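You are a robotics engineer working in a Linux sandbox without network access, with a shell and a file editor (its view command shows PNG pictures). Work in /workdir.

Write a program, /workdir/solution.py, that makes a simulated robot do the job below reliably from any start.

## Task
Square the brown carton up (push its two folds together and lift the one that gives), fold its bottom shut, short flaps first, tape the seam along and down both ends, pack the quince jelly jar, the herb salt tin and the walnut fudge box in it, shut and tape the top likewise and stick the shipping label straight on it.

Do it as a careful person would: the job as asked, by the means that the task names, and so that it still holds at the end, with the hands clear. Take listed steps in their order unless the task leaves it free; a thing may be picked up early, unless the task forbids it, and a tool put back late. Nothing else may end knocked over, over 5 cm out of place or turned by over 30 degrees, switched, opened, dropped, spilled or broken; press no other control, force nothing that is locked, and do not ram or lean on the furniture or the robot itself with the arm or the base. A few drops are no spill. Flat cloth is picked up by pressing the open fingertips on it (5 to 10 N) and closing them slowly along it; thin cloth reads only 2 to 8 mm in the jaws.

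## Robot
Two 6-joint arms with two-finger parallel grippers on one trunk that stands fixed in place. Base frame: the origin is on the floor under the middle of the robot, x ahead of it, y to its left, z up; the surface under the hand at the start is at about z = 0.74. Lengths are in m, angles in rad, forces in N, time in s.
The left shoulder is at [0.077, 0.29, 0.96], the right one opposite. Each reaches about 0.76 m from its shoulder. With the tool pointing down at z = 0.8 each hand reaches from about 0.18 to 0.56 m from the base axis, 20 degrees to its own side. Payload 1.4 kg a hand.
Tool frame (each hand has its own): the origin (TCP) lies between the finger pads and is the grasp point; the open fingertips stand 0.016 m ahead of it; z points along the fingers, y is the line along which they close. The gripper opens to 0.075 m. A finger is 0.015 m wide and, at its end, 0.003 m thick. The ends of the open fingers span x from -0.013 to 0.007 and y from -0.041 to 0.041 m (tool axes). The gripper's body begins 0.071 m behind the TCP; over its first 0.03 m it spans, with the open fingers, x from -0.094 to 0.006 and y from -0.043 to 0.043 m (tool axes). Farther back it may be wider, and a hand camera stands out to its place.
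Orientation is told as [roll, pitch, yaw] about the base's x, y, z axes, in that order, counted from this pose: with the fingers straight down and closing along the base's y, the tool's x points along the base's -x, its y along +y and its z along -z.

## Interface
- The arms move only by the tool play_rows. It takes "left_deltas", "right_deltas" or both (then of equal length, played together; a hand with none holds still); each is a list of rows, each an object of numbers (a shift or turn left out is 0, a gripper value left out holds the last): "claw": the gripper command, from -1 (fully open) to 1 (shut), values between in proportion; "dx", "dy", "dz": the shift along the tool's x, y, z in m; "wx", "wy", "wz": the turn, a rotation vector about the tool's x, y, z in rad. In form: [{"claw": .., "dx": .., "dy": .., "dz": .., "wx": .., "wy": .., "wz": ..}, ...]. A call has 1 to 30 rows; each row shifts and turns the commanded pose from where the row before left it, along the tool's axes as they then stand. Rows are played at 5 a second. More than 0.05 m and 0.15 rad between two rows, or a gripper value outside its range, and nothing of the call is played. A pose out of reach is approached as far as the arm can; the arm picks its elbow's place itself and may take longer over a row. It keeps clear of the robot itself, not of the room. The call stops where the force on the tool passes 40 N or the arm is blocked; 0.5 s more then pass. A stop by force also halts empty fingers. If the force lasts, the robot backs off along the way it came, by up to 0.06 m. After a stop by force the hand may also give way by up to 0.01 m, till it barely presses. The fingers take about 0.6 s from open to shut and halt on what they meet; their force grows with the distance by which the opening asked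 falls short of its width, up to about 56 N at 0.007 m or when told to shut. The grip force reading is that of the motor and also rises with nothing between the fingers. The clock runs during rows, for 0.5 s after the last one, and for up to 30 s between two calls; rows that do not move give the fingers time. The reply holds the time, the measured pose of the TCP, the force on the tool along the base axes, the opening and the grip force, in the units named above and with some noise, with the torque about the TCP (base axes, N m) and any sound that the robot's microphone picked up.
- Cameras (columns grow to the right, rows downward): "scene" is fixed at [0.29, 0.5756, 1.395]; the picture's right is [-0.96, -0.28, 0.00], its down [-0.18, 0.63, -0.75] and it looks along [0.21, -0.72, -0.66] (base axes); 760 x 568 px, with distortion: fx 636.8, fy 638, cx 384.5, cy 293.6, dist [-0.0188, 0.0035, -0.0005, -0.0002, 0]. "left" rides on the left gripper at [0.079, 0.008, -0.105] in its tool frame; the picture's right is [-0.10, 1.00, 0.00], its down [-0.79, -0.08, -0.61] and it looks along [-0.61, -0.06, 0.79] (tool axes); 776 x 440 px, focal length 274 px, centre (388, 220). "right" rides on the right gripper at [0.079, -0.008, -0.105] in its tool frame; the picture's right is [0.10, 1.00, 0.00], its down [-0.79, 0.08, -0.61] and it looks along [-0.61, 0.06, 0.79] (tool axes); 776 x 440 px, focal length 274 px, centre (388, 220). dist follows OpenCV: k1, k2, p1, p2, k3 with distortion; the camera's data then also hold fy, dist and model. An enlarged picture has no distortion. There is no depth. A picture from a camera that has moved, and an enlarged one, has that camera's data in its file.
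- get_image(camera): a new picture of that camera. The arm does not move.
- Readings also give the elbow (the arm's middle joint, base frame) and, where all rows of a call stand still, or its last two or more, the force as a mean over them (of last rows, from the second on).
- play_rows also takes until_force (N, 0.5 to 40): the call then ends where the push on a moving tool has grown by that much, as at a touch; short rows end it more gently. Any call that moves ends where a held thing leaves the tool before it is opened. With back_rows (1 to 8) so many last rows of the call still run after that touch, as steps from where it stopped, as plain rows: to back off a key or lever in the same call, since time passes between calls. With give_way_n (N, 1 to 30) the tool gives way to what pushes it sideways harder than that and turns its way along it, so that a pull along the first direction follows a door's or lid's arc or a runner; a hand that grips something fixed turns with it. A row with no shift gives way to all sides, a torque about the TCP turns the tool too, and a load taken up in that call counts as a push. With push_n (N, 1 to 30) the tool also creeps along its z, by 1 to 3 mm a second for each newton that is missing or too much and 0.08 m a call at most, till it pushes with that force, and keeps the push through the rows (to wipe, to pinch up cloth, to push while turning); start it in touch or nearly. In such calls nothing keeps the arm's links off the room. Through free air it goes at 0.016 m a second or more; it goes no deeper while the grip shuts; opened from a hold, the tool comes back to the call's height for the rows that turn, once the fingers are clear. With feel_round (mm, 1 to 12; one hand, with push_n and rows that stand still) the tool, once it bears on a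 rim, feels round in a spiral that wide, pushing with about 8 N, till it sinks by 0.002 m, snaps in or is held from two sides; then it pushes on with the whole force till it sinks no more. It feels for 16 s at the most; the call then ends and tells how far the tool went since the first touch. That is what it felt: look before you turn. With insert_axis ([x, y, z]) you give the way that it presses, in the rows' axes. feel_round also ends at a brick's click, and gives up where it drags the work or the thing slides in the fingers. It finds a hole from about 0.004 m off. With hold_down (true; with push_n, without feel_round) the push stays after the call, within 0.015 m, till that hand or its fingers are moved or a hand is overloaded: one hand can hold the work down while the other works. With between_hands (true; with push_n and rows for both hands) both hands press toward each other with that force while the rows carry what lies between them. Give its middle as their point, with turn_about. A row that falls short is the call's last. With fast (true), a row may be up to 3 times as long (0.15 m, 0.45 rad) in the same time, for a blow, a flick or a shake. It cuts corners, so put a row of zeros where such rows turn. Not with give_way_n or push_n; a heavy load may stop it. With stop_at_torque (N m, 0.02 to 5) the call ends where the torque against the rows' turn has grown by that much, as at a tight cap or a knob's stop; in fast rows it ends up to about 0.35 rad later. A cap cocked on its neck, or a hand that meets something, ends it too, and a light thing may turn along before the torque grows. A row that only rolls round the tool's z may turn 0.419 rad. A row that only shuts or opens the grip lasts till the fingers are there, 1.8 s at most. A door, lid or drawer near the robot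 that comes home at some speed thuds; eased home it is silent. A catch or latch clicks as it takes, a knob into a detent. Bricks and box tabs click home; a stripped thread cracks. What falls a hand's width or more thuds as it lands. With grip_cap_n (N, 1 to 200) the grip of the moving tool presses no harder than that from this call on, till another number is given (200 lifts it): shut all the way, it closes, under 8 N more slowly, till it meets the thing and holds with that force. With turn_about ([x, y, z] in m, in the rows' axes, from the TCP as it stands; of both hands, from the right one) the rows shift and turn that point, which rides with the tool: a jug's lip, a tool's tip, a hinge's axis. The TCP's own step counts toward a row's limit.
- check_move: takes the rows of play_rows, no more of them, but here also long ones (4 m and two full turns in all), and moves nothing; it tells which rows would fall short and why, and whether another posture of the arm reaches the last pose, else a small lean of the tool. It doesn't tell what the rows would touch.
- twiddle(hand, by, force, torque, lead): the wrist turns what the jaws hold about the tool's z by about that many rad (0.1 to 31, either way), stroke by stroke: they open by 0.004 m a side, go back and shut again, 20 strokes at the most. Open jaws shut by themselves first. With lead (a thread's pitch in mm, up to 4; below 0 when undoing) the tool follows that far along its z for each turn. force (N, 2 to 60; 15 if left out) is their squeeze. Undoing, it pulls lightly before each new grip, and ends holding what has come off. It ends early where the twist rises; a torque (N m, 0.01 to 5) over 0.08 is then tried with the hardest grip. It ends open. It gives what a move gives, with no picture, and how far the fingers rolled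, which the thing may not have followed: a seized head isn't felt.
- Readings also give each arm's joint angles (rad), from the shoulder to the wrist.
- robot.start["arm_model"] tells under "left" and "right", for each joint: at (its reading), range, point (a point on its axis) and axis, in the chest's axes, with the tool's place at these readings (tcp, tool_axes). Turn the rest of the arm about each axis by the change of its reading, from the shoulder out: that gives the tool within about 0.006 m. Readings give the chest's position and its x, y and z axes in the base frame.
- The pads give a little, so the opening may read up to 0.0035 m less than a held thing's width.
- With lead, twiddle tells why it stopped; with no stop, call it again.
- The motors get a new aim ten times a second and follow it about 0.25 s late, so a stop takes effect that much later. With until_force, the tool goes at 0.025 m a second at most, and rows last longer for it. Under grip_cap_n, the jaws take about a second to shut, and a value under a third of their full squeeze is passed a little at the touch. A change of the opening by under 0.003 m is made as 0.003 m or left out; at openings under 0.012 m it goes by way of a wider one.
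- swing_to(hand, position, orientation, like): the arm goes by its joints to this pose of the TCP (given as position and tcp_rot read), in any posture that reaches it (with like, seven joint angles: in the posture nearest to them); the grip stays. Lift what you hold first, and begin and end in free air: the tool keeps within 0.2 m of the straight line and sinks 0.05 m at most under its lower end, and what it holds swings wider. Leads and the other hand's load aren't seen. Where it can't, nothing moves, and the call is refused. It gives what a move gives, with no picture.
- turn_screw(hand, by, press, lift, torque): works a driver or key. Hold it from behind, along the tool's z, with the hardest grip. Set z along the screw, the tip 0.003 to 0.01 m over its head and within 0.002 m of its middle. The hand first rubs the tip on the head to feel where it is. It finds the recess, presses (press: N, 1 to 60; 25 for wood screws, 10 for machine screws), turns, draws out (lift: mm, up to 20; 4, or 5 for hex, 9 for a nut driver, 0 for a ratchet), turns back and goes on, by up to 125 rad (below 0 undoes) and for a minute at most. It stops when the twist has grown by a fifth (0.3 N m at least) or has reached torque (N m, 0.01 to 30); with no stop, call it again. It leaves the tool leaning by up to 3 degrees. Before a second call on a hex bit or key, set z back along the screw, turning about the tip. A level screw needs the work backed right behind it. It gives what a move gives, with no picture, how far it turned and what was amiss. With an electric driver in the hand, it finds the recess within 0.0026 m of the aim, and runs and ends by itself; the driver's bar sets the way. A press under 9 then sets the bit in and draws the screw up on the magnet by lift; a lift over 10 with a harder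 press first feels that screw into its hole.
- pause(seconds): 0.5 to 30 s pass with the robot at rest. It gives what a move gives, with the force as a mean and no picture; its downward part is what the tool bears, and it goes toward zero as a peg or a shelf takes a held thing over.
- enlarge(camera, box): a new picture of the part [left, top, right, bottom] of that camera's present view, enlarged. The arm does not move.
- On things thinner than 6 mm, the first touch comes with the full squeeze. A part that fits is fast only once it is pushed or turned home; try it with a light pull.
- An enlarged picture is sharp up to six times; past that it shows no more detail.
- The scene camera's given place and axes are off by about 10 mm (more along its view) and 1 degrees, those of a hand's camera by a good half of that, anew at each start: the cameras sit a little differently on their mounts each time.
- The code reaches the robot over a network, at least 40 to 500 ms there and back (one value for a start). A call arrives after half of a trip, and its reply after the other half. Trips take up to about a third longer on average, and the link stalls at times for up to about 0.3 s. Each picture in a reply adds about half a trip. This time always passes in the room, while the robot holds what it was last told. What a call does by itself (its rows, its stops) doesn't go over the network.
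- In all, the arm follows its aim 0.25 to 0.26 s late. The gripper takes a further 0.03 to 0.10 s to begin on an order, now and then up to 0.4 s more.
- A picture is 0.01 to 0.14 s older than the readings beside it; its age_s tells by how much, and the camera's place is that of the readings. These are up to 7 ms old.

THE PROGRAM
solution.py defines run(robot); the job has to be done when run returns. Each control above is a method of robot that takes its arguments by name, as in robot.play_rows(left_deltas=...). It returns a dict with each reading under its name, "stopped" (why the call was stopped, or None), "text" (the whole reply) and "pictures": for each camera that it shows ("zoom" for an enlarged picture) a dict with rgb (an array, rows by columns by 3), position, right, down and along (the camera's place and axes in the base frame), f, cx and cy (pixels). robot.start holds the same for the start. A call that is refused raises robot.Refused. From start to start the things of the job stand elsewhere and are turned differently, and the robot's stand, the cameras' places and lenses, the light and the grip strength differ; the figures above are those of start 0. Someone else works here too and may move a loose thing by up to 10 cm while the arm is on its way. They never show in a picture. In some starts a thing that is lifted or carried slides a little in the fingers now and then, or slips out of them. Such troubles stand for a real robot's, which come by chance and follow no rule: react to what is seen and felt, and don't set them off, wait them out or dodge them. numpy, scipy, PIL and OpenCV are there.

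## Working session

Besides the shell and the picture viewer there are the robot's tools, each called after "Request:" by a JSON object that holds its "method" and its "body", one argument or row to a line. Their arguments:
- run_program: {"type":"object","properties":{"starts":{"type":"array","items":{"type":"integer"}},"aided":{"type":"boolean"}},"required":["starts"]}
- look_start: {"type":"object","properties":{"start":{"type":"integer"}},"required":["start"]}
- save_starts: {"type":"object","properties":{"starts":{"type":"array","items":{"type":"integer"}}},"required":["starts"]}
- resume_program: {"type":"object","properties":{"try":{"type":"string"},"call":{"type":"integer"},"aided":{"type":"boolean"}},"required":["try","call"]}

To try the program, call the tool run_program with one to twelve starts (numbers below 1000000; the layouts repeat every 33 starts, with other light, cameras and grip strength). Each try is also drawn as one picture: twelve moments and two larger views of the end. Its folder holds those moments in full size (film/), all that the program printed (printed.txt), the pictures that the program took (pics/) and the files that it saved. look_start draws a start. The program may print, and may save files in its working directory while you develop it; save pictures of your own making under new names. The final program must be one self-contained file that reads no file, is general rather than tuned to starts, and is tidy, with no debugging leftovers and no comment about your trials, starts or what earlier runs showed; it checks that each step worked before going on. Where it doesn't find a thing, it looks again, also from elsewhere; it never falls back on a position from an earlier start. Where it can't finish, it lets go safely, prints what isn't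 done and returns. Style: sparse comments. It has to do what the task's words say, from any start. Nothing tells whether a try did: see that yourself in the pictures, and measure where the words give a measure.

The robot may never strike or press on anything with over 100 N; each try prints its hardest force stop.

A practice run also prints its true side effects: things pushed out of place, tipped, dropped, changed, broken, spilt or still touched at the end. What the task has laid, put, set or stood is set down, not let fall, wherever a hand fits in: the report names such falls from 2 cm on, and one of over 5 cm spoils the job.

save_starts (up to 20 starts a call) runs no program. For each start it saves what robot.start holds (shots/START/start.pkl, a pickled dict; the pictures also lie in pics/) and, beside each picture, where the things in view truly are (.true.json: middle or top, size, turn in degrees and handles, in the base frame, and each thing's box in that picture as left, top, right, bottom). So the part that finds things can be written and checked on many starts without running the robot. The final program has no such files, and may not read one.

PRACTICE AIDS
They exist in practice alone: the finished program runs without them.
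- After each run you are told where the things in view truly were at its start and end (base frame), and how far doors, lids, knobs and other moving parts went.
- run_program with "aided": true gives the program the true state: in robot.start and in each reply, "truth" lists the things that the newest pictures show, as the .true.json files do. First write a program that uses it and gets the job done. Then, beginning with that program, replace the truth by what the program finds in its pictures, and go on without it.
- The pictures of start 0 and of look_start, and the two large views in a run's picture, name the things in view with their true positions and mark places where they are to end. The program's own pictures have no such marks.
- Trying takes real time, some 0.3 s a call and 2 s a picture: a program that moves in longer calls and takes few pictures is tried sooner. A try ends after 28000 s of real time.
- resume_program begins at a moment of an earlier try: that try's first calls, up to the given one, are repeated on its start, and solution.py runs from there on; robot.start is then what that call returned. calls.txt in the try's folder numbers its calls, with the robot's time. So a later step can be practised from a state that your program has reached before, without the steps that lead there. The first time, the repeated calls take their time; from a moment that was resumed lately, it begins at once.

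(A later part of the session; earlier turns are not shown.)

```bash
cd /workdir; cat src/d_things.py src/g_seeing.py src/m_job.py
```

```text
# ---------------------------------------------------------------- the things

LONG, SHORT, CARD, FLAP = 0.21, 0.145, 0.0035, 0.0735
CREASE = {'front': 0.053, 'right': 0.049, 'back': 0.053, 'left': 0.049}
ENDS = {'bottom': -1, 'top': 1}
LID = 0.053 + CARD / 2
FRONT, BACK = ('front', 'bottom'), ('back', 'bottom')
SHORTS = (('right', 'bottom'), ('left', 'bottom'))


class Carton:
    """Frame: middle of the front wall's outside; x to the right wall, y to the top, z to the back wall."""

    def __init__(self, frame, angle, flaps=None):
        self.frame, self.angle, self.flaps = frame, angle, dict(flaps or {})

    def but(self, frame=None, angle=None, flaps=None):
        return Carton(self.frame if frame is None else frame, self.angle if angle is None else angle,
                      {**self.flaps, **(flaps or {})})

    def wall(self, name):
        """Frame on the inside of a wall, at the fold where it begins (x along it, z inward), and its length."""
        turn, x, up, length = {'front': (0, -1, 0, LONG), 'right': (self.angle, 1, 0, SHORT),
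                               'back': (np.pi, 1, 1, LONG), 'left': (np.pi + self.angle, -1, 1, SHORT)}[name]
        fold = np.array([x * LONG / 2, 0, CARD]) + up * SHORT * ry(-self.angle)[:, 0]
        return self.frame @ pose(ry(-turn), fold), length

    def flap(self, name, end, angle=None):
        """Frame in the middle of a flap's crease: y toward its free edge, z to its inner side."""
        W, length = self.wall(name)
        angle = self.flaps.get((name, end), 0) if angle is None else angle
        return W @ pose(rz(np.pi * (end == 'bottom')) @ rx(angle), [length / 2, ENDS[end] * CREASE[name], -CARD / 2])

    def panels(self):
        """Name, frame and two opposite corners of each piece of card."""
        for name, half in CREASE.items():
            W, length = self.wall(name)
            yield name, W, [0, -half, -CARD], [length, half, 0]
            for end in ENDS:
                yield (name, end), self.flap(name, end), [CARD - length / 2, 0, -CARD / 2], \
                    [length / 2 - CARD, FLAP, CARD / 2]

    def solids(self, without=()):
        return {name: box(T, lo, hi) for name, T, lo, hi in self.panels() if name not in without}

    def points(self):
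        return np.vstack([apply(T, shell(lo, [*hi[:2], lo[2]], 0.035)) for _, T, lo, hi in self.panels()])

    def resting(self):
        return self.but(raised(self.frame, TABLE - self.points()[:, 2].min()))

    def upright(self):
        """Whether it stands on a shut end."""
        return self.flaps.get(('front', 'top')) == np.pi / 2

    def middle(self):
        return apply(self.frame, EZ * CARD + SHORT / 2 * ry(-self.angle)[:, 0])

    def lid(self):
        """Frame on the shut 'bottom': x along the seam to the right wall, y to the back wall, z outward."""
        return pose(self.frame[:3, :3] @ rx(np.pi / 2), self.middle() - self.frame[:3, 1] * LID)

    def folded(self, front, back, short=None):
        """The same carton with its 'bottom' flaps folded by so many degrees."""
        shorts = {} if short is None else dict.fromkeys(SHORTS, rad(short))
        return self.but(flaps={FRONT: rad(front), BACK: rad(back), **shorts})


def standing(x, y, yaw, angle=np.pi / 2, upright=False):
    """The carton on end. Its upper end is called 'bottom'; the lower one is shut once it is turned for packing."""
    c = Carton(pose(rz(yaw) @ rx(-np.pi / 2)), angle, {(name, 'top'): upright * np.pi / 2 for name in CREASE})
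    return c.but(shift([x, y, TABLE + (LID if upright else CREASE['front'] + FLAP)] - c.middle()) @ c.frame)


GOODS = {'box': (.11, .05, .036), 'jar': (.054, .054, .075), 'tin': (.052, .052, .06)}
ROLLER = np.array([.1415, -.0505, .029])
LABEL, LABEL_HEIGHT = np.array([0.1, 0.064]), 0.075


def solids_of(name, T):
    """The solids of a loose thing that stands at T; those of the label are its stand's."""
    if name == 'gun':
        return {'roll': cylinder(T @ shift([.037, .0075, 0]), .0545, 0, .058),
                'roller': cylinder(T @ shift(ROLLER * [1, 1, 0]), .012, 0, .056),
                'blade': box(T, [.09, -.045, 0], [.135, -.022, .056]),
                'handle': box(T, [-.1535, -.028, .014], [-.03, -.006, .044])}
    if name == 'label':
        return {'post': box(T, [-.004, -.024, 0], [.07, .024, .074]),
                'plate': box(T, [-.022, -.021, .068], [.065, .021, .074]),
                'foot': box(T, [-.0225, -.045, 0], [.0825, .045, .017])}
    x, y, z = GOODS[name]
    return {'': box(T, [-x / 2, -y / 2, 0], [x / 2, y / 2, z]) if name == 'box' else cylinder(T, x / 2, 0, z)}


def points_of(name):
    if name == 'gun':
        return np.vstack([rings([.037, .0075], .0545, (0, .029, .058), 16), rings(ROLLER, .012, (0, .029, .056), 8),
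                          shell([-.1535, -.028, .014], [-.03, -.006, .044], .025)])
    x, y, z = GOODS[name]
    return shell([-x / 2, -y / 2, 0], [x / 2, y / 2, z], .02) if name == 'box' else rings([0, 0], x / 2, (0, z / 2, z))
# ---------------------------------------------------------------- seeing the things

# Weights on a view's colours under which each kind of surface stands out from the table by about 1.
CARDBOARD, LIT_CARDBOARD = (0, 3, .5), (0, 1.5, 1.2)
PURPLE, GOLD, GREEN, RED, LIGHT, DARK = (0, -1.5, 0), (-.5, 1.5, 1), (-2.5, .3, 0), (1, -1, 0), (0, -.5, 1), (0, 0, -1)
FLAT = rad(2)


def plate(T, lo, hi, z):
    return box(T, [*lo, z - 1e-4], [*hi, z])


def disc(T, radius, z):
    return cylinder(T, radius, z - 1e-4, z)


def flat_carton(x):
    panels = Carton(planar(*x), FLAT).panels()
    return [([plate(T, lo[:2], hi[:2], lo[2]) for name, T, lo, hi in panels if np.ravel(name)[0] in ('left', 'back')],
             LIT_CARDBOARD)]


def appearance(name):
    """The model of a loose thing, by its x, y and yaw."""
    def model(x):
        T = planar(*x)
        if name == 'box':
            return [(list(solids_of(name, T).values()), PURPLE)]
        if name == 'jar':
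            return [([disc(T, .0235, .073)], GOLD)]
        if name == 'tin':
            return [([disc(T, .0265, .059)], (0, 0, 1.3)), ([cylinder(T, .0255, 0, .04)], GREEN)]
        if name == 'gun':
            return [([box(T, [-.149, -.027, .014], [-.026, -.007, .044]), disc(T @ shift([.037, .008, 0]), .0365, .053)], RED)]
        return [([plate(T, -LABEL / 2, LABEL / 2, LABEL_HEIGHT)], LIGHT)]
    return model


SYMMETRY = {'box': np.pi, 'jar': 0, 'tin': 0, 'gun': 2 * np.pi, 'label': np.pi}


def find(views, name, middle, radius):
    """Looks for a thing all over a disc. Returns its x, y and yaw, and the share of its outline that is there."""
    model, step = appearance(name), 0.008
    yaws = np.arange(0, SYMMETRY[name] + 1e-6, rad(8 if name == 'gun' else 15))
    x = scan(views, model, [(*middle, yaw) for yaw in yaws], radius, step)[0]
    return fit(views, model, x, (.02, .02, .2 if SYMMETRY[name] else 1e-6))[:2]


def find_flat(views):
    """The flat carton's x, y and yaw; the slots between its flaps tell which way round it lies."""
    def sheet(x):
        return [([plate(planar(*x), [-.177, -.125], [.177, .125], .01)], CARDBOARD)]

    x, score = scan(views[::2], sheet, [(.45, -.17, yaw) for yaw in rad(np.arange(0, 180, 8))], 0.3, 0.016)
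    need(score > 0.3, 'the flat carton is not to be seen')
    x = fit(views, sheet, x, (.03, .03, .2), (.02, .012))[0]
    ways = [np.r_[x[:2] - rz(yaw)[:2, 0] * SHORT / 2, yaw] for yaw in (x[2], x[2] - np.pi)]
    return max((fit(views, flat_carton, x, (.03, .03, .2)) for x in ways), key=lambda f: f[1])[0]


def fit_carton(views, c, radius):
    """Fits the carton's place and folds. Returns it, the share of its outline that is there, and the error left."""
    middle, flat = c.middle(), c.angle == FLAT
    loose = [(name, end) for name in CREASE for end in ENDS if not flat and c.flaps.get((name, end)) != np.pi / 2]
    stiff = flat or len(loose) < 8
    spread = [.02, .02, .15, 1e-4 if flat else .02 if stiff else .15, *(.2 if end == 'bottom' else .06 for _, end in loose)]

    def shaped(x):
        return c.but(planar(*x[:3], 0) @ shift(-middle * [1, 1, 0]) @ c.frame, c.angle + x[3] * (not flat),
                     {key: c.flaps.get(key, 0) + bend for key, bend in zip(loose, x[4:])})

    def model(x):
        s = shaped(x)
        return flat_carton([*s.frame[:2, 3], heading(s.frame[:3, 0])]) if flat else [(list(s.solids().values()), CARDBOARD)]

    x = np.r_[middle[:2], np.zeros(len(spread) - 2)]
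    if radius:
        x = scan(views, model, [x + turn * np.eye(len(x))[2] for turn in rad(np.arange(-24, 25, 8))], radius, 0.01)[0]
    x, share, errors = fit(views, model, x, spread, (.02, .012, .008, .005, .004))
    return shaped(x), share, np.linalg.norm(errors[:4] * [1, 1, .1, .07])


def plan_view(views, things):
    """Cells on the table's plane, and how much lighter than the table each mostly looks (nan at known things)."""
    cells = np.stack(np.meshgrid(np.arange(10, 90) / 100, np.arange(-100, 55) / 100, [TABLE]), -1)[:, :, 0]
    known = [solid for solids in things.values() for solid in solids.values()]
    away = np.min([distance(solid, cells + EZ * z) for solid in known for z in (.005, .03)], 0)
    beside = np.min([distance(solid, cells) for solid in things['carton'].values()], 0) < 0.06
    layers = []
    for camera in {view.camera for view in views}:
        light = np.array([np.where(pierces(known, view.eye, cells.reshape(-1, 3) - view.eye).reshape(away.shape),
                                   np.nan, view.read(view.tinted((0, 1, 1), 1.5), cells, 0))
                          for view in views if view.camera == camera])
        layers += list(light - np.nanmedian(light[:, beside & (away > 0.02)]))
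    return cells, np.where(away > 0.025, np.ma.median(np.ma.masked_invalid(layers), 0).filled(np.nan), np.nan)


def map_table(views, things, middle):
    """A frame on the table's right front corner (x to the back), its width, and boxes round unknown things on it."""
    cells, light = plan_view(views, things)
    along, deep = np.meshgrid(np.arange(-100, 101) / 100, np.arange(-35, 36) / 100)

    def turned(yaw):
        P = apply(planar(*middle, yaw), np.stack([deep, along, 0 * deep], -1))
        return map_coordinates(light, (P - cells[0, 0])[..., 1::-1].transpose(2, 0, 1) * 100, order=1, cval=np.nan)

    def edge(F):
        step = np.nansum(np.clip(F[:-2] - F[2:], -0.25, 0.25), 1)
        return step.max(), step.argmax() + 1

    yaw = max(rad(np.arange(-60, 60, 1.0)), key=lambda yaw: edge(turned(yaw)[:30, 50:150])[0])
    F = turned(yaw)
    front = edge(F[:30, 50:150])[1]
    right, left = (1 - edge(side[:70])[1] / 100 for side in (F[front:].T, F[front:].T[::-1]))
    table, others = planar(*middle, yaw) @ shift([deep[front, 0], -right, 0]), {}
    P = apply(inv(table), cells)
    on = (P[..., 0] > 0.03) & (P[..., 1] > 0.03) & (P[..., 1] < right + left - 0.03) & (cells[..., 0] > 0.2)
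    odd = cv2.morphologyEx(np.uint8(on & ((light > 0.6) | (light < -0.45))), cv2.MORPH_OPEN, np.ones((5, 5)))
    count, patches = cv2.connectedComponents(odd)
    for k in range(1, count):
        lo, hi = P[patches == k].min(0), P[patches == k].max(0)
        others[k] = box(table, lo, hi + EZ * min((hi - lo).max() / 2, 0.2))
    return table, right + left, others
# ---------------------------------------------------------------- the job

VISITS = (('right', [.3, .8, -.8]), ('left', [.3, -.8, -.7]), ('right', [.6, .2, -1]))


class Job(Rig):
    """The arms, and what is known of the things on the table."""

    def __init__(self, robot):
        super().__init__(robot)
        self.places, self.carton, self.outcomes = {}, None, ()
        self.table = self.width = self.home = self.label = None

    def survey(self):
        views, angles, scenes = look_around(self)
        flat = calibrate(self, views, angles)
        self.believe(Carton(planar(*flat), FLAT))
        parts = flat_carton(flat)
        for name, middle in (('gun', (.42, -.48)), *((name, (.47, .1)) for name in (*GOODS, 'label'))):
            x = find(views[::2], name, middle, 0.28)[0]
            x = fit(views, appearance(name), x, (.01, .01, .1), (.005, .003))[0]
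            self.note(name, planar(*x))
            parts += appearance(name)(x)
        self.scene_fix = align_scene(scenes, parts, self.carton.middle())
        self.table, self.width, self.things['others'] = map_table(views, self.things, self.carton.middle()[:2])

    def on_table(self, P):
        """How far the points lie inside the table's edges."""
        x, y, _ = np.moveaxis(apply(inv(self.table), P), -1, 0)
        return np.minimum(x, np.minimum(y, self.width - y))

    def room(self, P, without=()):
        """How far the points lie from all things."""
        return np.min([distance(solid, P) for name, solid in self.solids(None, without).items() if name != 'table'], 0)

    def believe(self, carton):
        self.carton, self.things['carton'] = carton, carton.solids()

    def note(self, name, T):
        if name == 'label' and T[0, 0] < 0:
            T = T @ pose(rz(np.pi))
        self.places[name], self.things[name] = T, solids_of(name, T)

    def glance(self, around):
        """Views of the points from the scene camera, and from each hand that happens to have them in sight."""
        views = [self.view('scene', around)]
        for hand, arm in self.arms.items():
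            Y = apply(inv(arm.now() @ arm.mount @ arm.lens), around)
            if (np.abs(Y[:, :2]) < Y[:, 2:] * [1.3, .75]).all(1).mean() > 0.3:
                views.append(self.view(hand))
        return views

    def visit(self, hand, target, direction, distance):
        """A view of the target from a free hand, which then goes back; none if it cannot get there."""
        back = self[hand].aim
        if self[hand].push.any() or len(self[hand].load):
            return []
        try:
            self.travel(**{hand: view_pose(self, hand, target, direction, distance)})
        except Failed:
            return []
        view = self.view(hand)
        self.travel(**{hand: back})
        return [view]

    def see(self, name, hand, closely=False):
        """Finds a loose thing again, first where it was, then all round and from other sides."""
        T = self.places[name]
        x, middle = np.r_[T[:2, 3], heading(T[:3, 0])], T[:3, 3] + EZ * 0.04
        views = self.visit(hand, middle, [.4, 0, -1], 0.22) if closely else [self.view(hand)]
        found, share = fit(views, appearance(name), x, (.02, .02, .2 if SYMMETRY[name] else 1e-6))[:2]
        for radius, side in ((.12, None), (.15, 0), (.25, .5), (.25, -.5)):
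            if share > 0.5:
                break
            views += [self.view('scene', middle + shell([-radius] * 3, [radius] * 3, 1))] if side is None else \
                self.visit(hand, middle, [.4, side, -1], 0.36)
            found, share = find(views, name, x[:2], radius)
        need(share > 0.35, f'the {name} is not to be seen')
        self.note(name, planar(*found[:2], x[2] + (wrap(found[2] - x[2], SYMMETRY[name]) if SYMMETRY[name] else 0)))
        return self.places[name]

    def see_carton(self, *guesses):
        """Finds the carton in one of the guessed states; looks from other sides as long as it is in doubt."""
        P, middle = guesses[0].points(), guesses[0].middle()
        views = self.glance(middle + (P - middle) * 1.7)
        for hand, direction in (*VISITS, (None, None)):
            fits = [fit_carton(views, c, 0) for c in guesses]
            if len(fits) > 1 or fits[0][1] < 0.55:
                fits += [fit_carton(views, c, 0.13) for c in guesses]
            carton, share, error = max(fits, key=lambda found: found[1])
            self.debug_fit(views, guesses, 0, carton, share, error)
            if share > 0.4:
                self.believe(carton)
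            if not hand or (share > 0.5 and error < 0.003):
                break
            views += self.visit(hand, carton.middle() if share > 0.4 else middle, direction, 0.36)
        need(share > 0.4, 'the carton is not to be seen as it should stand')
        return carton

    def expect(self, *outcomes):
        """Notes how the carton may come out of what the hands are about to do."""
        self.outcomes = outcomes

    def review(self):
        """Looks how the carton has come out."""
        self.believe(self.outcomes[0])
        self.see_carton(*self.outcomes)

    def confirm(self, within=0.008):
        """Makes sure that the carton is still where the hands were sent."""
        before = self.carton.frame
        need((np.array(gap(self.see_carton(self.carton).frame, before)) < [within, 0.08]).all(), 'the carton has moved')
        return self.carton


def let_be(rig):
    """Sets down what is held, lets go of the carton and draws the hands back."""
    rig.things['carton'] = {(k, name): solid for k, c in enumerate([rig.carton, *rig.outcomes])
                            for name, solid in c.solids().items()}
    for hand, arm in rig.arms.items():
        if arm.lost_load():
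            name, H = arm.held
            G = arm.now() @ inv(H)
            rig.note(name, planar(*G[:2, 3], heading(G[:3, 0])))
            arm.carry()
    for hand in sorted(HANDS, key=lambda hand: rig[hand].held is not None):
        arm = rig[hand]
        with suppress(Failed):
            rig.press(**{hand: 0 * EZ})
            if not arm.held:
                let_go(rig, hand, min(OPEN, arm.width + 0.025 * (arm.jaws < 0.001 < arm.width)))
            rig.move(**{hand: raised(arm.aim, .05) if arm.held else raised(arm.aim, .01) @ shift(-EZ * .05)}, step=.02)
        with suppress(Failed):
            if arm.held:
                put_down(rig, hand, rig.places[arm.held[0]])
            rig.travel(**{hand: REST[hand]})


def persist(rig, action, done=None, tries=3):
    """Repeats an action till its aim is seen to be reached, or it runs through; a hitch means a fresh start."""
    reason = 'it does not come out as it should'
    for _ in range(tries):
        if done and done(rig.carton):
            return
        try:
            rig.expect()
            action(rig)
            if not done:
                return
        except Failed as hitch:
            reason = str(hitch)
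            rig.debug('HITCH ' + reason)
            let_be(rig)
            rig.see_carton(rig.carton, *rig.outcomes)
    need(done and done(rig.carton), reason)


def lay_flat_open(rig):
    flat = flat_goal(rig)
    sliding = sum(gap(flat, rig.carton.frame)) > 0.001
    make_room(rig, flat, sliding)
    if sliding:
        slide_flat(rig, flat)
    open_up(rig)


def square(rig):
    def next_step(rig):
        c = rig.carton
        if abs(c.frame[2, 1]) > 0.7:
            square_up(rig)
        elif c.angle > rad(33):
            stand_up(rig)
            rig.mark('stood')
        else:
            lay_flat_open(rig)
            rig.mark('half')

    persist(rig, next_step, lambda c: abs(c.frame[2, 1]) > 0.7 and rad(84.5) < c.angle < rad(99), 12)


def shut(rig):
    def bent(*flaps):
        return lambda c: min(c.flaps.get(flap, 0) for flap in flaps) > rad(30 if len(flaps) == 1 else 60)

    persist(rig, shift_carton, lambda c: at_spot(c) or bent(FRONT)(c))
    persist(rig, fold_short_flaps, bent(*SHORTS))
    rig.mark('short%d' % rig.carton.upright())
    persist(rig, shift_carton, at_spot)
    persist(rig, bend_front_flap, bent(FRONT))
    persist(rig, bend_back_flap, bent(BACK))


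def seal(rig):
    try:
        persist(rig, tape)
    except Failed:
        if not (min(rig.carton.flaps.get(flap, 0) for flap in (FRONT, BACK)) > rad(85) and taped(rig)):
            raise


def pack(rig):
    persist(rig, shift_carton, at_spot)
    for name in STOWAGE:
        persist(rig, lambda rig: stow(rig, name), lambda c: name not in rig.places, 4)


def label(rig):
    persist(rig, stick_label)
    check_label(rig)


def finish(rig):
    persist(rig, return_gun, lambda c: (np.array(gap(rig.places['gun'], rig.home)) < [0.03, 0.3]).all())
    rig.travel(**REST)


STEPS = [('look round', lambda rig: rig.survey()),
         ('lay the tape gun ready', lambda rig: persist(rig, stage_gun)),
         ('square the carton up', square),
         ('fold the bottom shut', shut),
         ('tape the bottom', seal),
         ('turn the carton over', lambda rig: persist(rig, turn_over, Carton.upright, 5)),
         ('pack the goods', pack),
         ('fold the top shut', shut),
         ('tape the top', seal),
         ('stick the label on', label),
         ('put the tape gun back', finish)]


def run(robot):
    rig = Job(robot)
    for k, (_, step) in enumerate(STEPS):
        try:
            step(rig)
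        except Exception as trouble:
            left = [name for name, _ in STEPS[k:]]
            with suppress(Exception):
                let_be(rig)
                finish(rig)
                left.pop()
            print(f'Stopped, since {trouble}. Not done: {", ".join(left) or "nothing"}.')
            return
    print('The carton is packed, taped and labelled.')
```

```bash
cd /workdir; cut -c1-230 runs/076_start7/printed.txt | head -150
```

```text
  cal 0.61 0.29 [ 1.7  1.3 -1.7 -2.9  0.2  1.2] [-3.1  0.7  0.1  0.5 -2.9  2. ] trunk [  0   0   1  -8 -14   1] flat [ 437 -174] -114.0
  found box [ 2 -1] jar [ 1 -1] tin [ 2 -2] gun [-3  0] label [-2 -2] table [ 168 -805] -4.0 1.25 2
MARK s0 call 45
[47 138s] pick_up gun at [ 443 -548] moved [0 0] err [-2.9 -0.1] 0.1 tilt 0 1
[58 156s] put_down gun at [ 354 -662] moved [-6 -2] err [-3.5 -0.1] -0.3 tilt 0 1
MARK s1 call 58
[60 170s] pick_up jar at [383  30] moved [-3 -5] err [-1.6 -6.2] -0.0 tilt 0 1
[71 190s] put_down jar at [525 185] moved [-5  5] err [-0.3 -7.7] -0.0 tilt 0 1
[76 199s] slide_flat? [ 408 -241  746] yaw=-114 up=-0.00 wall=2.0  | err=[-1.1 -2.3 -0.2] rot=[-0.1  0.  -0.4] wall+0.0  slr:0.69/1.1 
[86 214s] slide_flat [ 420 -240  746] yaw=-122 up=-0.00 wall=2.0  | err=[-1.7 -2.6 -0.2] rot=[-0.1 -0.  -0.6] wall+0.0  slr:0.60/1.2 
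[90 220s] open_up? [ 420 -241  746] yaw=-122 up=-0.00 wall=2.0  | err=[-1.6 -1.9 -0.2] rot=[-0.1  0.  -0.6] wall+0.0  slr:0.63/1.0 
[100 237s] (pin 0.0001 0.0101) [ 420 -241  746] yaw=-122 up=-0.00 wall=2.0  l:[  24 -112   10] e=[1 6 7] r:[270 -82  39] e=[11 -8 -1]
[108 249s] (pin 0.0001 0.0102) [ 420 -241  746] yaw=-122 up=-0.00 wall=2.0  l:[  24 -112   10] e=[1 6 7] r:[270 -83  39] e=[12 -9 -1]
[116 261s] (pin 0.0001 0.0102) [ 420 -241  746] yaw=-122 up=0.00 wall=2.0  l:[  24 -114   10] e=[0 5 7] r:[271 -83  38] e=[12 -9 -2]
[124 272s] (pin 0.0001 0.0103) [ 420 -241  746] yaw=-122 up=0.00 wall=2.0  l:[  22 -113   10] e=[-1  6  7] r:[270 -84  38] e=[ 12 -10  -2]
[128 274s] open_up? [ 421 -242  746] yaw=-122 up=0.00 wall=2.0  | err=[-1.7 -1.2 -0.3] rot=[-0.   0.1 -0.4] wall+0.0  slr:0.86/1.0 
[134 284s] (touch) [ 421 -242  746] yaw=-122 up=0.00 wall=2.0  l:[  22 -112   11] e=[-1  8  8] r:[251 -83  12] e=[ 3 -9  7]
[136 287s] (20) [ 426 -242  746] yaw=-121 up=0.00 wall=2.0  l:[  22 -112   11] e=[ 0 11  8] r:[241 -85  53] e=[ 1 -2  5]
[138 291s] (opened) [ 426 -242  746] yaw=-121 up=-0.00 wall=2.0  l:[  22 -112   11] e=[ 0 11  8] r:[ 84 -81 128] e=[ 2 -3 -1]
[140 295s] (eased) [ 427 -242  746] yaw=-121 up=-0.00 wall=2.0  l:[  22 -112   11] e=[ 0 11  8] r:[225 -85 147] e=[ 8 -2 -1]
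[143 299s] (unpinned) [ 427 -243  746] yaw=-121 up=-0.00 wall=2.0  l:[  18 -154   39] e=[-3  6 -1] r:[224 -85 147] e=[ 9 -3  0]
[147 305s] open_up [ 427 -243  746] yaw=-121 up=0.00 wall=2.0  | err=[-2.4 -0.7  0.6] rot=[-0.1  0.  -0.4] wall+0.6  slr:0.80/1.6 
MARK half call 147
[151 314s] open_up? [ 427 -243  746] yaw=-121 up=-0.00 wall=2.0  | err=[-1.6  0.2 -2.7] rot=[-0.1  0.  -0.6] wall-1.9  slr:0.94/1.2 
[161 331s] (pin 0.0002 0.0100) [ 427 -243  746] yaw=-121 up=0.00 wall=2.0  l:[  22 -114   10] e=[1 6 6] r:[269 -85  40] e=[ 11 -10   0]
[169 342s] (pin 0.0002 0.0101) [ 429 -245  746] yaw=-121 up=0.00 wall=2.0  l:[  21 -115   10] e=[0 7 7] r:[268 -87  40] e=[ 11 -10   0]
[177 354s] (pin 0.0002 0.0088) [ 429 -245  746] yaw=-121 up=0.00 wall=2.0  l:[  19 -117    9] e=[-2  5  5] r:[268 -87  39] e=[ 11 -11  -1]
[185 365s] (pin 0.0002 0.0086) [ 429 -245  746] yaw=-121 up=0.00 wall=2.0  l:[  20 -117    9] e=[-1  5  5] r:[268 -88  39] e=[ 11 -11  -1]
[189 367s] open_up? [ 429 -246  746] yaw=-121 up=-0.00 wall=2.0  | err=[-1.2 -0.1 -2.2] rot=[-0.1  0.  -0.2] wall-1.5 fb+9 slr:0.92/1.3 
[195 377s] (touch) [ 430 -246  746] yaw=-121 up=0.00 wall=2.0  l:[  20 -117    9] e=[-1  7  6] r:[254 -83  11] e=[ 8 -8  6]
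[197 380s] (20) [ 435 -246  746] yaw=-120 up=-0.00 wall=2.0  l:[  20 -117    9] e=[0 9 6] r:[239 -87  51] e=[ 1 -4  3]
[199 384s] (opened) [ 435 -246  746] yaw=-120 up=-0.00 wall=2.0  l:[  20 -117    9] e=[ 0 10  6] r:[ 81 -82 128] e=[ 0 -3 -1]
[201 388s] (eased) [ 435 -246  746] yaw=-120 up=-0.00 wall=2.0  l:[  20 -117    9] e=[ 0 10  6] r:[223 -83 145] e=[ 8 -1 -2]
[204 392s] (unpinned) [ 436 -246  746] yaw=-120 up=-0.00 wall=2.0  l:[  18 -156   36] e=[-3  5 -3] r:[224 -85 146] e=[ 8 -2 -1]
[208 398s] open_up [ 436 -246  746] yaw=-120 up=-0.00 wall=2.0  | err=[-2.3 -0.6  0.1] rot=[-0.  -0.1 -0.3] wall+0.3  slr:0.78/1.6 
MARK half call 208
[212 407s] slide_flat? [ 436 -246  746] yaw=-120 up=-0.00 wall=2.0  | err=[-0.6 -0.6 -1.6] rot=[-0.1 -0.   0.1] wall-1.0  slr:0.91/1.6 
[222 422s] slide_flat [ 421 -221  746] yaw=-119 up=0.00 wall=2.0  | err=[-1.4 -3.  -0.2] rot=[-0.1  0.  -1. ] wall+0.0  slr:0.64/1.2 
[226 428s] open_up? [ 421 -221  746] yaw=-119 up=-0.00 wall=2.0  | err=[-1.5 -2.1 -0.2] rot=[-0.1  0.  -0.8] wall+0.0  slr:0.61/1.1 
[236 445s] (pin 0.0001 0.0101) [ 421 -221  746] yaw=-119 up=0.00 wall=2.0  l:[  24 -113   10] e=[2 6 7] r:[269 -78  39] e=[11 -2 -1]
[244 457s] (pin 0.0001 0.0103) [ 420 -222  746] yaw=-119 up=-0.00 wall=2.0  l:[  24 -113   10] e=[1 5 7] r:[269 -74  39] e=[11 -2 -1]
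[252 468s] (pin 0.0001 0.0103) [ 418 -217  746] yaw=-120 up=0.00 wall=2.0  l:[  27 -109   10] e=[-1  5  7] r:[273 -68  39] e=[11 -1 -1]
[260 480s] (pin 0.0001 0.0105) [ 411 -211  746] yaw=-120 up=0.00 wall=2.0  l:[  29 -100   10] e=[0 6 7] r:[274 -59  39] e=[11 -1 -1]
[264 482s] open_up? [ 411 -211  746] yaw=-120 up=0.00 wall=2.0  | err=[-1.7 -1.4 -0.2] rot=[-0.1  0.  -0.5] wall+0.0  slr:0.88/1.0 
[269 491s] (touch) [ 411 -212  746] yaw=-120 up=-0.00 wall=2.0  l:[ 29 -98  11] e=[1 7 8] r:[254 -80  11] e=[ 6 -5  6]
[271 494s] (20) [ 416 -212  746] yaw=-119 up=0.00 wall=2.0  l:[ 29 -98  11] e=[ 1 10  8] r:[241 -86  51] e=[ 1 -4  3]
[273 498s] (opened) [ 416 -212  746] yaw=-119 up=-0.00 wall=2.0  l:[ 29 -99  11] e=[ 1 10  8] r:[ 82 -82 129] e=[ 1 -4  0]
[275 502s] (eased) [ 416 -212  746] yaw=-118 up=0.00 wall=2.0  l:[ 29 -98  11] e=[ 1 10  8] r:[225 -84 146] e=[ 9 -2 -1]
[278 506s] (unpinned) [ 417 -212  746] yaw=-119 up=0.00 wall=2.0  l:[  20 -154   39] e=[-2  5 -1] r:[225 -84 148] e=[ 9 -2  1]
[282 512s] open_up [ 417 -212  746] yaw=-119 up=0.00 wall=2.0  | err=[-2.2 -0.6  0.2] rot=[-0.   0.  -0.3] wall+0.3  slr:0.80/1.6 
MARK half call 282
[286 521s] open_up? [ 417 -212  746] yaw=-119 up=0.00 wall=2.0  | err=[-1.5  0.2 -2.4] rot=[-0.1  0.  -0.4] wall-1.7 fb+6 slr:0.93/1.3 
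[296 538s] (pin 0.0001 0.0092) [ 417 -212  746] yaw=-119 up=0.00 wall=2.0  l:[  22 -116    9] e=[0 3 6] r:[270 -84  39] e=[12 -9 -1]
[304 550s] (pin 0.0001 0.0083) [ 418 -214  746] yaw=-119 up=0.00 wall=2.0  l:[  20 -117    8] e=[0 4 5] r:[268 -87  39] e=[ 11 -10  -1]
[312 561s] (pin 0.0001 0.0095) [ 418 -214  746] yaw=-118 up=-0.00 wall=2.0  l:[  20 -115    9] e=[0 6 6] r:[268 -88  39] e=[ 12 -10  -1]
[320 572s] (pin 0.0001 0.0097) [ 418 -215  746] yaw=-119 up=0.00 wall=2.0  l:[  20 -116   10] e=[0 6 6] r:[268 -88  38] e=[ 12 -11  -2]
[324 574s] open_up? [ 419 -215  746] yaw=-119 up=0.00 wall=2.0  | err=[-1.3  0.2 -2.1] rot=[-0.1  0.  -0.3] wall-1.4 fb+10 slr:0.92/1.3 
[330 585s] (touch) [ 419 -215  746] yaw=-119 up=-0.00 wall=2.0  l:[  20 -115   10] e=[0 7 7] r:[253 -85  12] e=[  6 -11   7]
[332 588s] (20) [ 424 -214  746] yaw=-117 up=-0.00 wall=2.0  l:[  20 -115   10] e=[ 1 10  7] r:[239 -88  51] e=[ 1 -4  4]
[334 592s] (opened) [ 424 -214  746] yaw=-117 up=-0.00 wall=2.0  l:[  20 -115   10] e=[ 1 10  7] r:[ 81 -83 128] e=[ 1 -5 -1]
[336 595s] (eased) [ 425 -214  746] yaw=-117 up=-0.00 wall=2.0  l:[  20 -115   10] e=[ 1 10  7] r:[223 -85 144] e=[ 8 -2 -3]
[339 599s] (unpinned) [ 425 -215  746] yaw=-117 up=-0.00 wall=2.0  l:[  17 -155   37] e=[-3  5 -2] r:[223 -86 146] e=[ 8 -2 -1]
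[343 605s] open_up [ 425 -215  746] yaw=-117 up=-0.00 wall=2.0  | err=[-2.3 -0.7 -0. ] rot=[-0.  -0.1 -0.5] wall+0.2  slr:0.80/1.5 
MARK half call 343
[347 614s] open_up? [ 425 -215  746] yaw=-117 up=-0.00 wall=2.0  | err=[-0.5 -0.3 -2.3] rot=[-0.1 -0.1 -0.2] wall-1.6  slr:0.93/1.3 
[357 631s] (pin -0.0005 0.0109) [ 425 -215  746] yaw=-117 up=-0.00 wall=2.0  l:[  22 -112   10] e=[0 6 7] r:[266 -86  38] e=[  9 -10  -2]
[365 642s] (pin -0.0005 0.0109) [ 418 -214  746] yaw=-119 up=0.00 wall=2.0  l:[  25 -109   10] e=[2 5 7] r:[266 -74  38] e=[  9 -11  -2]
[373 654s] (pin -0.0005 0.0110) [ 411 -206  746] yaw=-119 up=0.00 wall=2.0  l:[ 27 -98  10] e=[0 5 8] r:[270 -64  38] e=[  9 -11  -2]
[381 665s] (pin -0.0005 0.0111) [ 407 -203  746] yaw=-118 up=-0.00 wall=2.0  l:[ 29 -93  10] e=[2 5 8] r:[270 -61  37] e=[  9 -12  -2]
[385 668s] open_up? [ 407 -203  746] yaw=-118 up=-0.00 wall=2.0  | err=[-0.7 -0.5 -1.7] rot=[-0.1  0.  -0.5] wall-1.1 fb+15 slr:0.94/1.3 
[390 677s] (touch) [ 408 -204  746] yaw=-118 up=-0.00 wall=2.0  l:[ 29 -92  12] e=[3 7 9] r:[252 -84  10] e=[  6 -10   5]
[392 680s] (20) [ 412 -203  746] yaw=-117 up=0.00 wall=2.0  l:[ 29 -92  12] e=[ 2 10  9] r:[239 -86  52] e=[ 1 -5  4]
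[394 684s] (opened) [ 412 -203  746] yaw=-117 up=0.00 wall=2.0  l:[ 29 -92  12] e=[ 2 10  9] r:[ 80 -81 128] e=[ 0 -4 -1]
[396 687s] (eased) [ 412 -203  746] yaw=-117 up=0.00 wall=2.0  l:[ 30 -92  11] e=[ 2 10  9] r:[225 -82 147] e=[10 -2  0]
[399 691s] (unpinned) [ 412 -203  746] yaw=-117 up=0.00 wall=2.0  l:[  19 -154   39] e=[-2  4 -1] r:[225 -83 148] e=[10 -3  1]
[403 697s] open_up [ 412 -203  746] yaw=-117 up=0.00 wall=2.0  | err=[-1.3 -1.1  0.1] rot=[-0.   0.  -0.2] wall+0.2  slr:0.81/1.6 
MARK half call 403
[407 706s] open_up? [ 412 -203  746] yaw=-117 up=0.00 wall=2.0  | err=[-1.7  0.3 -2.3] rot=[-0.1  0.  -0.7] wall-1.6 fb+6 slr:0.90/1.3 
[417 723s] (pin 0.0002 0.0100) [ 412 -203  746] yaw=-117 up=-0.00 wall=2.0  l:[  22 -113   10] e=[1 6 7] r:[267 -74  40] e=[ 9 -1  0]
[425 734s] (pin 0.0002 0.0101) [ 411 -202  746] yaw=-117 up=-0.00 wall=2.0  l:[  23 -112   10] e=[1 6 7] r:[268 -72  40] e=[9 0 0]
[433 746s] (pin 0.0002 0.0103) [ 404 -196  746] yaw=-118 up=0.00 wall=2.0  l:[  25 -103   10] e=[0 5 7] r:[270 -60  40] e=[9 0 0]
[441 757s] (pin 0.0002 0.0103) [ 396 -188  746] yaw=-117 up=0.00 wall=2.0  l:[ 27 -91  10] e=[0 6 7] r:[273 -51  40] e=[9 1 0]
[445 759s] open_up? [ 396 -188  746] yaw=-117 up=0.00 wall=2.0  | err=[-1.5 -0.  -1.7] rot=[-0.1  0.  -0.7] wall-1.2 fb+8 lb-8 slr:0.94/1.5 
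[451 770s] (touch) [ 397 -188  746] yaw=-117 up=0.00 wall=2.0  l:[ 28 -90  11] e=[1 8 8] r:[254 -83  11] e=[ 8 -6  6]
[453 773s] (20) [ 402 -188  746] yaw=-116 up=-0.00 wall=2.0  l:[ 28 -90  11] e=[ 1 11  8] r:[238 -88  51] e=[ 0 -4  3]
[455 777s] (opened) [ 402 -188  746] yaw=-116 up=-0.00 wall=2.0  l:[ 28 -90  11] e=[ 1 11  8] r:[ 81 -83 128] e=[ 1 -4 -1]
[457 780s] (eased) [ 402 -188  746] yaw=-116 up=-0.00 wall=2.0  l:[ 28 -90  11] e=[ 1 12  8] r:[222 -85 146] e=[ 8 -2 -2]
[460 785s] (unpinned) [ 402 -189  746] yaw=-116 up=0.00 wall=2.0  l:[  18 -156   38] e=[ 0  5 -2] r:[222 -87 147] e=[ 8 -3  0]
[464 790s] open_up [ 402 -189  746] yaw=-116 up=0.00 wall=2.0  | err=[-2.  -1.1  0.4] rot=[-0.1  0.  -0.3] wall+0.5  slr:0.80/1.6 
MARK half call 464
[468 799s] open_up? [ 402 -189  746] yaw=-116 up=0.00 wall=2.0  | err=[-0.8  0.9 -2.6] rot=[-0.1  0.  -0.5] wall-1.9  slr:0.94/1.3 
[478 816s] (pin -0.0004 0.0105) [ 403 -189  746] yaw=-116 up=-0.00 wall=2.0  l:[  23 -114   10] e=[2 5 7] r:[268 -85  40] e=[  9 -11   0]
[486 828s] (pin -0.0004 0.0029) [ 403 -190  746] yaw=-116 up=0.00 wall=2.0  l:[  19 -118    2] e=[-2  2 -1] r:[267 -86  39] e=[  9 -12  -1]
[490 830s] open_up? [ 404 -190  746] yaw=-116 up=0.00 wall=2.0  | err=[-0.9  0.6 -2.3] rot=[-0.1  0.  -0.4] wall-1.6 fb+9 slr:0.95/1.3 
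[496 840s] (touch) [ 404 -190  746] yaw=-116 up=-0.00 wall=2.0  l:[  18 -117    3] e=[-2  3  0] r:[250 -84  11] e=[ 4 -9  6]
[498 843s] (20) [ 407 -189  746] yaw=-115 up=-0.00 wall=2.0  l:[  19 -118    3] e=[-2  5  1] r:[238 -84  51] e=[ 1 -3  3]
[500 847s] (opened) [ 408 -189  746] yaw=-115 up=-0.00 wall=2.0  l:[  18 -118    3] e=[-2  5  1] r:[ 79 -79 128] e=[-1 -3 -1]
[502 850s] (eased) [ 408 -189  746] yaw=-115 up=-0.00 wall=2.0  l:[  19 -118    3] e=[-2  5  1] r:[222 -83 146] e=[ 8 -2 -1]
[505 855s] (unpinned) [ 408 -190  746] yaw=-115 up=-0.00 wall=2.0  l:[  18 -154   40] e=[-1  4  1] r:[222 -83 147] e=[ 8 -2  0]
[509 861s] open_up [ 408 -190  746] yaw=-115 up=0.00 wall=2.0  | err=[-1.8 -0.3 -0. ] rot=[-0.1  0.  -0.4] wall+0.2  slr:0.81/1.6 
MARK half call 509
[513 870s] open_up? [ 408 -190  746] yaw=-115 up=-0.00 wall=2.0  | err=[-1.2  0.5 -2.2] rot=[-0.1  0.  -0.6] wall-1.5  slr:0.93/1.3 
[523 887s] (pin 0.0001 0.0094) [ 409 -191  746] yaw=-115 up=-0.00 wall=2.0  l:[  22 -116    9] e=[2 4 6] r:[265 -85  39] e=[ 8 -9 -1]
[531 898s] (pin 0.0001 0.0099) [ 410 -192  746] yaw=-115 up=-0.00 wall=2.0  l:[  22 -115   10] e=[2 7 6] r:[264 -87  38] e=[  8 -10  -2]
[539 910s] (pin 0.0001 0.0025) [ 410 -192  746] yaw=-115 up=-0.00 wall=2.0  l:[  19 -120    2] e=[-1  2 -1] r:[265 -88  38] e=[  9 -11  -2]
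[543 912s] open_up? [ 410 -192  746] yaw=-115 up=-0.00 wall=2.0  | err=[-0.7 -0.  -1.8] rot=[-0.1  0.  -0.5] wall-1.3 fb+8 slr:0.93/1.3 
[549 923s] (touch) [ 410 -192  746] yaw=-115 up=0.00 wall=2.0  l:[  19 -119    3] e=[-1  3  0] r:[255 -80  11] e=[ 9 -6  6]
[551 926s] (20) [ 415 -190  762] yaw=-114 up=-0.01 wall=13.9  l:[  19 -119    2] e=[-1  5  0] r:[249 -80  42] e=[11  0 -5]
[553 930s] (opened) [ 453 -109  815] yaw=-113 up=0.00 wall=98.5 rb=5 l:[  20 -120    3] e=[-4  7 -1] r:[ 91 -87 130] e=[ 5 -6  0]
[555 933s] (eased) [ 429 -168  793] yaw=-113 up=0.00 wall=42.8  l:[  20 -120    3] e=[-4  7 -1] r:[228 -90 146] e=[ 8 -3 -1]
[558 937s] (unpinned) [ 429 -169  793] yaw=-113 up=0.00 wall=42.6  l:[  24 -158   38] e=[ 1  3 -1] r:[228 -91 147] e=[ 8 -2  0]
[562 944s] open_up [ 429 -169  793] yaw=-113 up=0.00 wall=42.6  | err=[-1.2  0.9  0.3] rot=[ 0.   0.  -0.4] wall+0.5  slr:0.70/1.6 
MARK half call 562
[566 954s] stand_up? [ 429 -169  793] yaw=-113 up=0.00 wall=42.6  | err=[ 0.2 -1.2 -0.6] rot=[-0.   0.  -0.3] wall-0.5  slr:0.74/1.3 
[571 970s] (stood) [ 441 -172  876] yaw=136 up=-0.99 wall=50.3  l:[ 391 -301   39] e=[2 0 6] r:[-11  61  41] e=[2 6 6]
[585 1005s] stand_up [ 429 -157  866] yaw=146 up=-1.00 wall=50.2  | err=[ 0.2 -1.5  0.2] rot=[-0.   0.  -0.3] wall-0.3 bb+9 slr:0.45/2.8 slrr:0.42/2.7 slrrl:0.48/2.3 slrrlr:0.47/2.0 
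MARK stood call 585
[589 1011s] square_up? [ 429 -157  866] yaw=146 up=-1.00 wall=50.2  | err=[-1.3 -0.7  0.1] rot=[-0.   0.  -1.5] wall+0.5 bb+16 slr:0.62/2.5 
[594 1022s] (sheared) [ 440 -181  870] yaw=138 up=-1.00 wall=135.0 bb=-16 fb=-16 l:[ 79 -64  35] e=[ -8 -13  -2] r:[-55  63  29] e=[12 11 -8]
[609 1053s] square_up [ 440 -185  866] yaw=135 up=-1.00 wall=86.3 bb=-5 fb=-7 | err=[0.3 0.3 0.1] rot=[-0.   0.  -1.3] wall+0.7  slr:0.50/2.7 slrr:0.49/2.3 slrrl:0.48/2.2 slrrlr:0.45/2.2 
MARK s2 call 609
  low l fold a short flap: m=0.25 z=[-0.04 -0.55 -0.83]
  low r fold a short flap: m=0.29 z=[ 0.36  0.56 -0.75]
  low l fold a short flap: m=0.25 z=[-0.04 -0.55 -0.83]
  low r fold a short flap: m=0.29 z=[ 0.36  0.56 -0.75]
[613 1059s] fold_short_flaps? [ 440 -185  866] yaw=135 up=-1.00 wall=86.3 bb=-5 fb=-7 | err=[-0.3 -1.7  0.2] rot=[-0.   0.  -0.6] wall+0.5  slr:0.53/2.9 
[623 1081s] (bent) [ 444 -183  866] yaw=135 up=-1.00 wall=87.9 bb=-4 fb=-7 lb=137 rb=133 l:[ 60   0 -39] e=[-12  -2   7] r:[-65  11 -42] e=[3 6 5]
[631 1095s] fold_short_flaps [ 444 -184  866] yaw=135 up=-1.00 wall=87.5 bb=-4 fb=-7 lb=81 rb=79 | err=[ 3.4 -0.   0.1] rot=[-0.   0.  -0.5] wall-1.9  slr:0.50/3.0 slrr:0.52/2.5 
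MARK short0 call 631
  low l bend a long flap: m=0.31 z=[ 0.69 -0.71 -0.17]
[635 1100s] pinch_end? [ 444 -184  866] yaw=135 up=-1.00 wall=87.5 bb=-4 fb=-7 lb=81 rb=79 | err=[0.4 0.9 0.1] rot=[-0.   0.  -0.8] wall+0.2  slr:0.59/2.5 
[644 1117s] (held) [ 443 -181  866] yaw=134 up=-1.00 wall=87.4 bb=-6 fb=-9 lb=102 rb=82 l:[ 70 -83  53] e=[ 0 -1 -1] r:[ -8  46 -14] e=[-2 12 16]
[646 1121s] (rolled) [ 446 -178  866] yaw=134 up=-1.00 wall=87.4 bb=-4 fb=78 lb=100 rb=88 bt=-3 l:[ 70 -13   8] e=[-4  2  0] r:[ -9  41 -13] e=[-3  3 17]
[654 1133s] let_spring [ 456 -173  866] yaw=136 up=-1.00 wall=87.3 bb=-5 fb=44 lb=89 rb=84 | err=[-0.1 -0.6  0.1] rot=[-0.   0.  -0.8] wall+0.8  slr:0.51/2.8 
  low l bend a long flap: m=0.50 z=[ 0.7  -0.7  -0.17]
[658 1138s] pinch_end? [ 456 -173  866] yaw=136 up=-1.00 wall=87.3 bb=-5 fb=44 lb=89 rb=84 | err=[0.8 0.7 0.1] rot=[-0.   0.  -0.4] wall+0.7  slr:0.61/2.8 
[666 1158s] (rolled) [ 462 -167  866] yaw=136 up=-1.00 wall=87.5 bb=79 fb=38 lb=88 rb=89 l:[79 18  4] e=[-3 -7 -4] r:[-24 169 101] e=[ 1  8 -2]
[678 1185s] let_spring [ 459 -170  866] yaw=135 up=-1.00 wall=87.3 bb=45 fb=38 lb=88 rb=88 | err=[0.4 0.  0.2] rot=[-0.  -0.  -0.9] wall+1.0  slr:0.44/2.8 slrr:0.48/2.3 slrrl:0.50/1.9 
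MARK s3 call 678
[682 1191s] hold_shut? [ 459 -170  866] yaw=135 up=-1.00 wall=87.3 bb=45 fb=38 lb=88 rb=88 | err=[1.3 1.3 0.1] rot=[-0.   0.  -0.3] wall+1.0  slr:0.58/2.5 
[689 1202s] hold_shut [ 458 -171  866] yaw=136 up=-1.00 wall=87.3 bb=90 fb=90 lb=90 rb=90 | err=[-0.7 -0.4  0.1] rot=[-0.   0.  -0.5] wall+0.8  slr:0.69/2.3 
  low r take the gun: m=0.52 z=[ 0.29  0.18 -0.94]
[691 1210s] pick_up gun at [ 352 -662] moved [-2  0] err [-5.4  0.3] -0.1 tilt 0 1
MARK ready0 call 700
   702 [-135.  -58.   84.    0.    0.] at [-140   -1  -62] w 21.7 F [-5. -3. -2.] true [-138   -4  -57] slip [-0.  2.  0.] tilt 92 lid [ 0 -1  0]
   704 [-120.5  -58.    84.     1.5    0. ] at [-124   -1  -59] w 21.7 F [-7. -3. -2.] true [-121   -4  -55] slip [-0.  2. -0.] tilt 92 lid [ 0 -1  0]
   706 [-120.5  -58.    84.     5.5    0.5] at [-126   -2  -58] w 21.7 F [-11.  -3.  -3.] true [-122   -4  -56] slip [-0.  2. -0.] tilt 92 lid [ 0 -1  0]
  TEXT 707 heard: rip
   708 [-120.5  -40.    84.     5.5    0.8] at [-125    1  -44] w 21.7 F [-6.  0. -8.] true [-122   -1  -40] slip [-0.  2.  0.] tilt 92 lid [ 0 -1  0]
  TEXT 709 heard: rip
```

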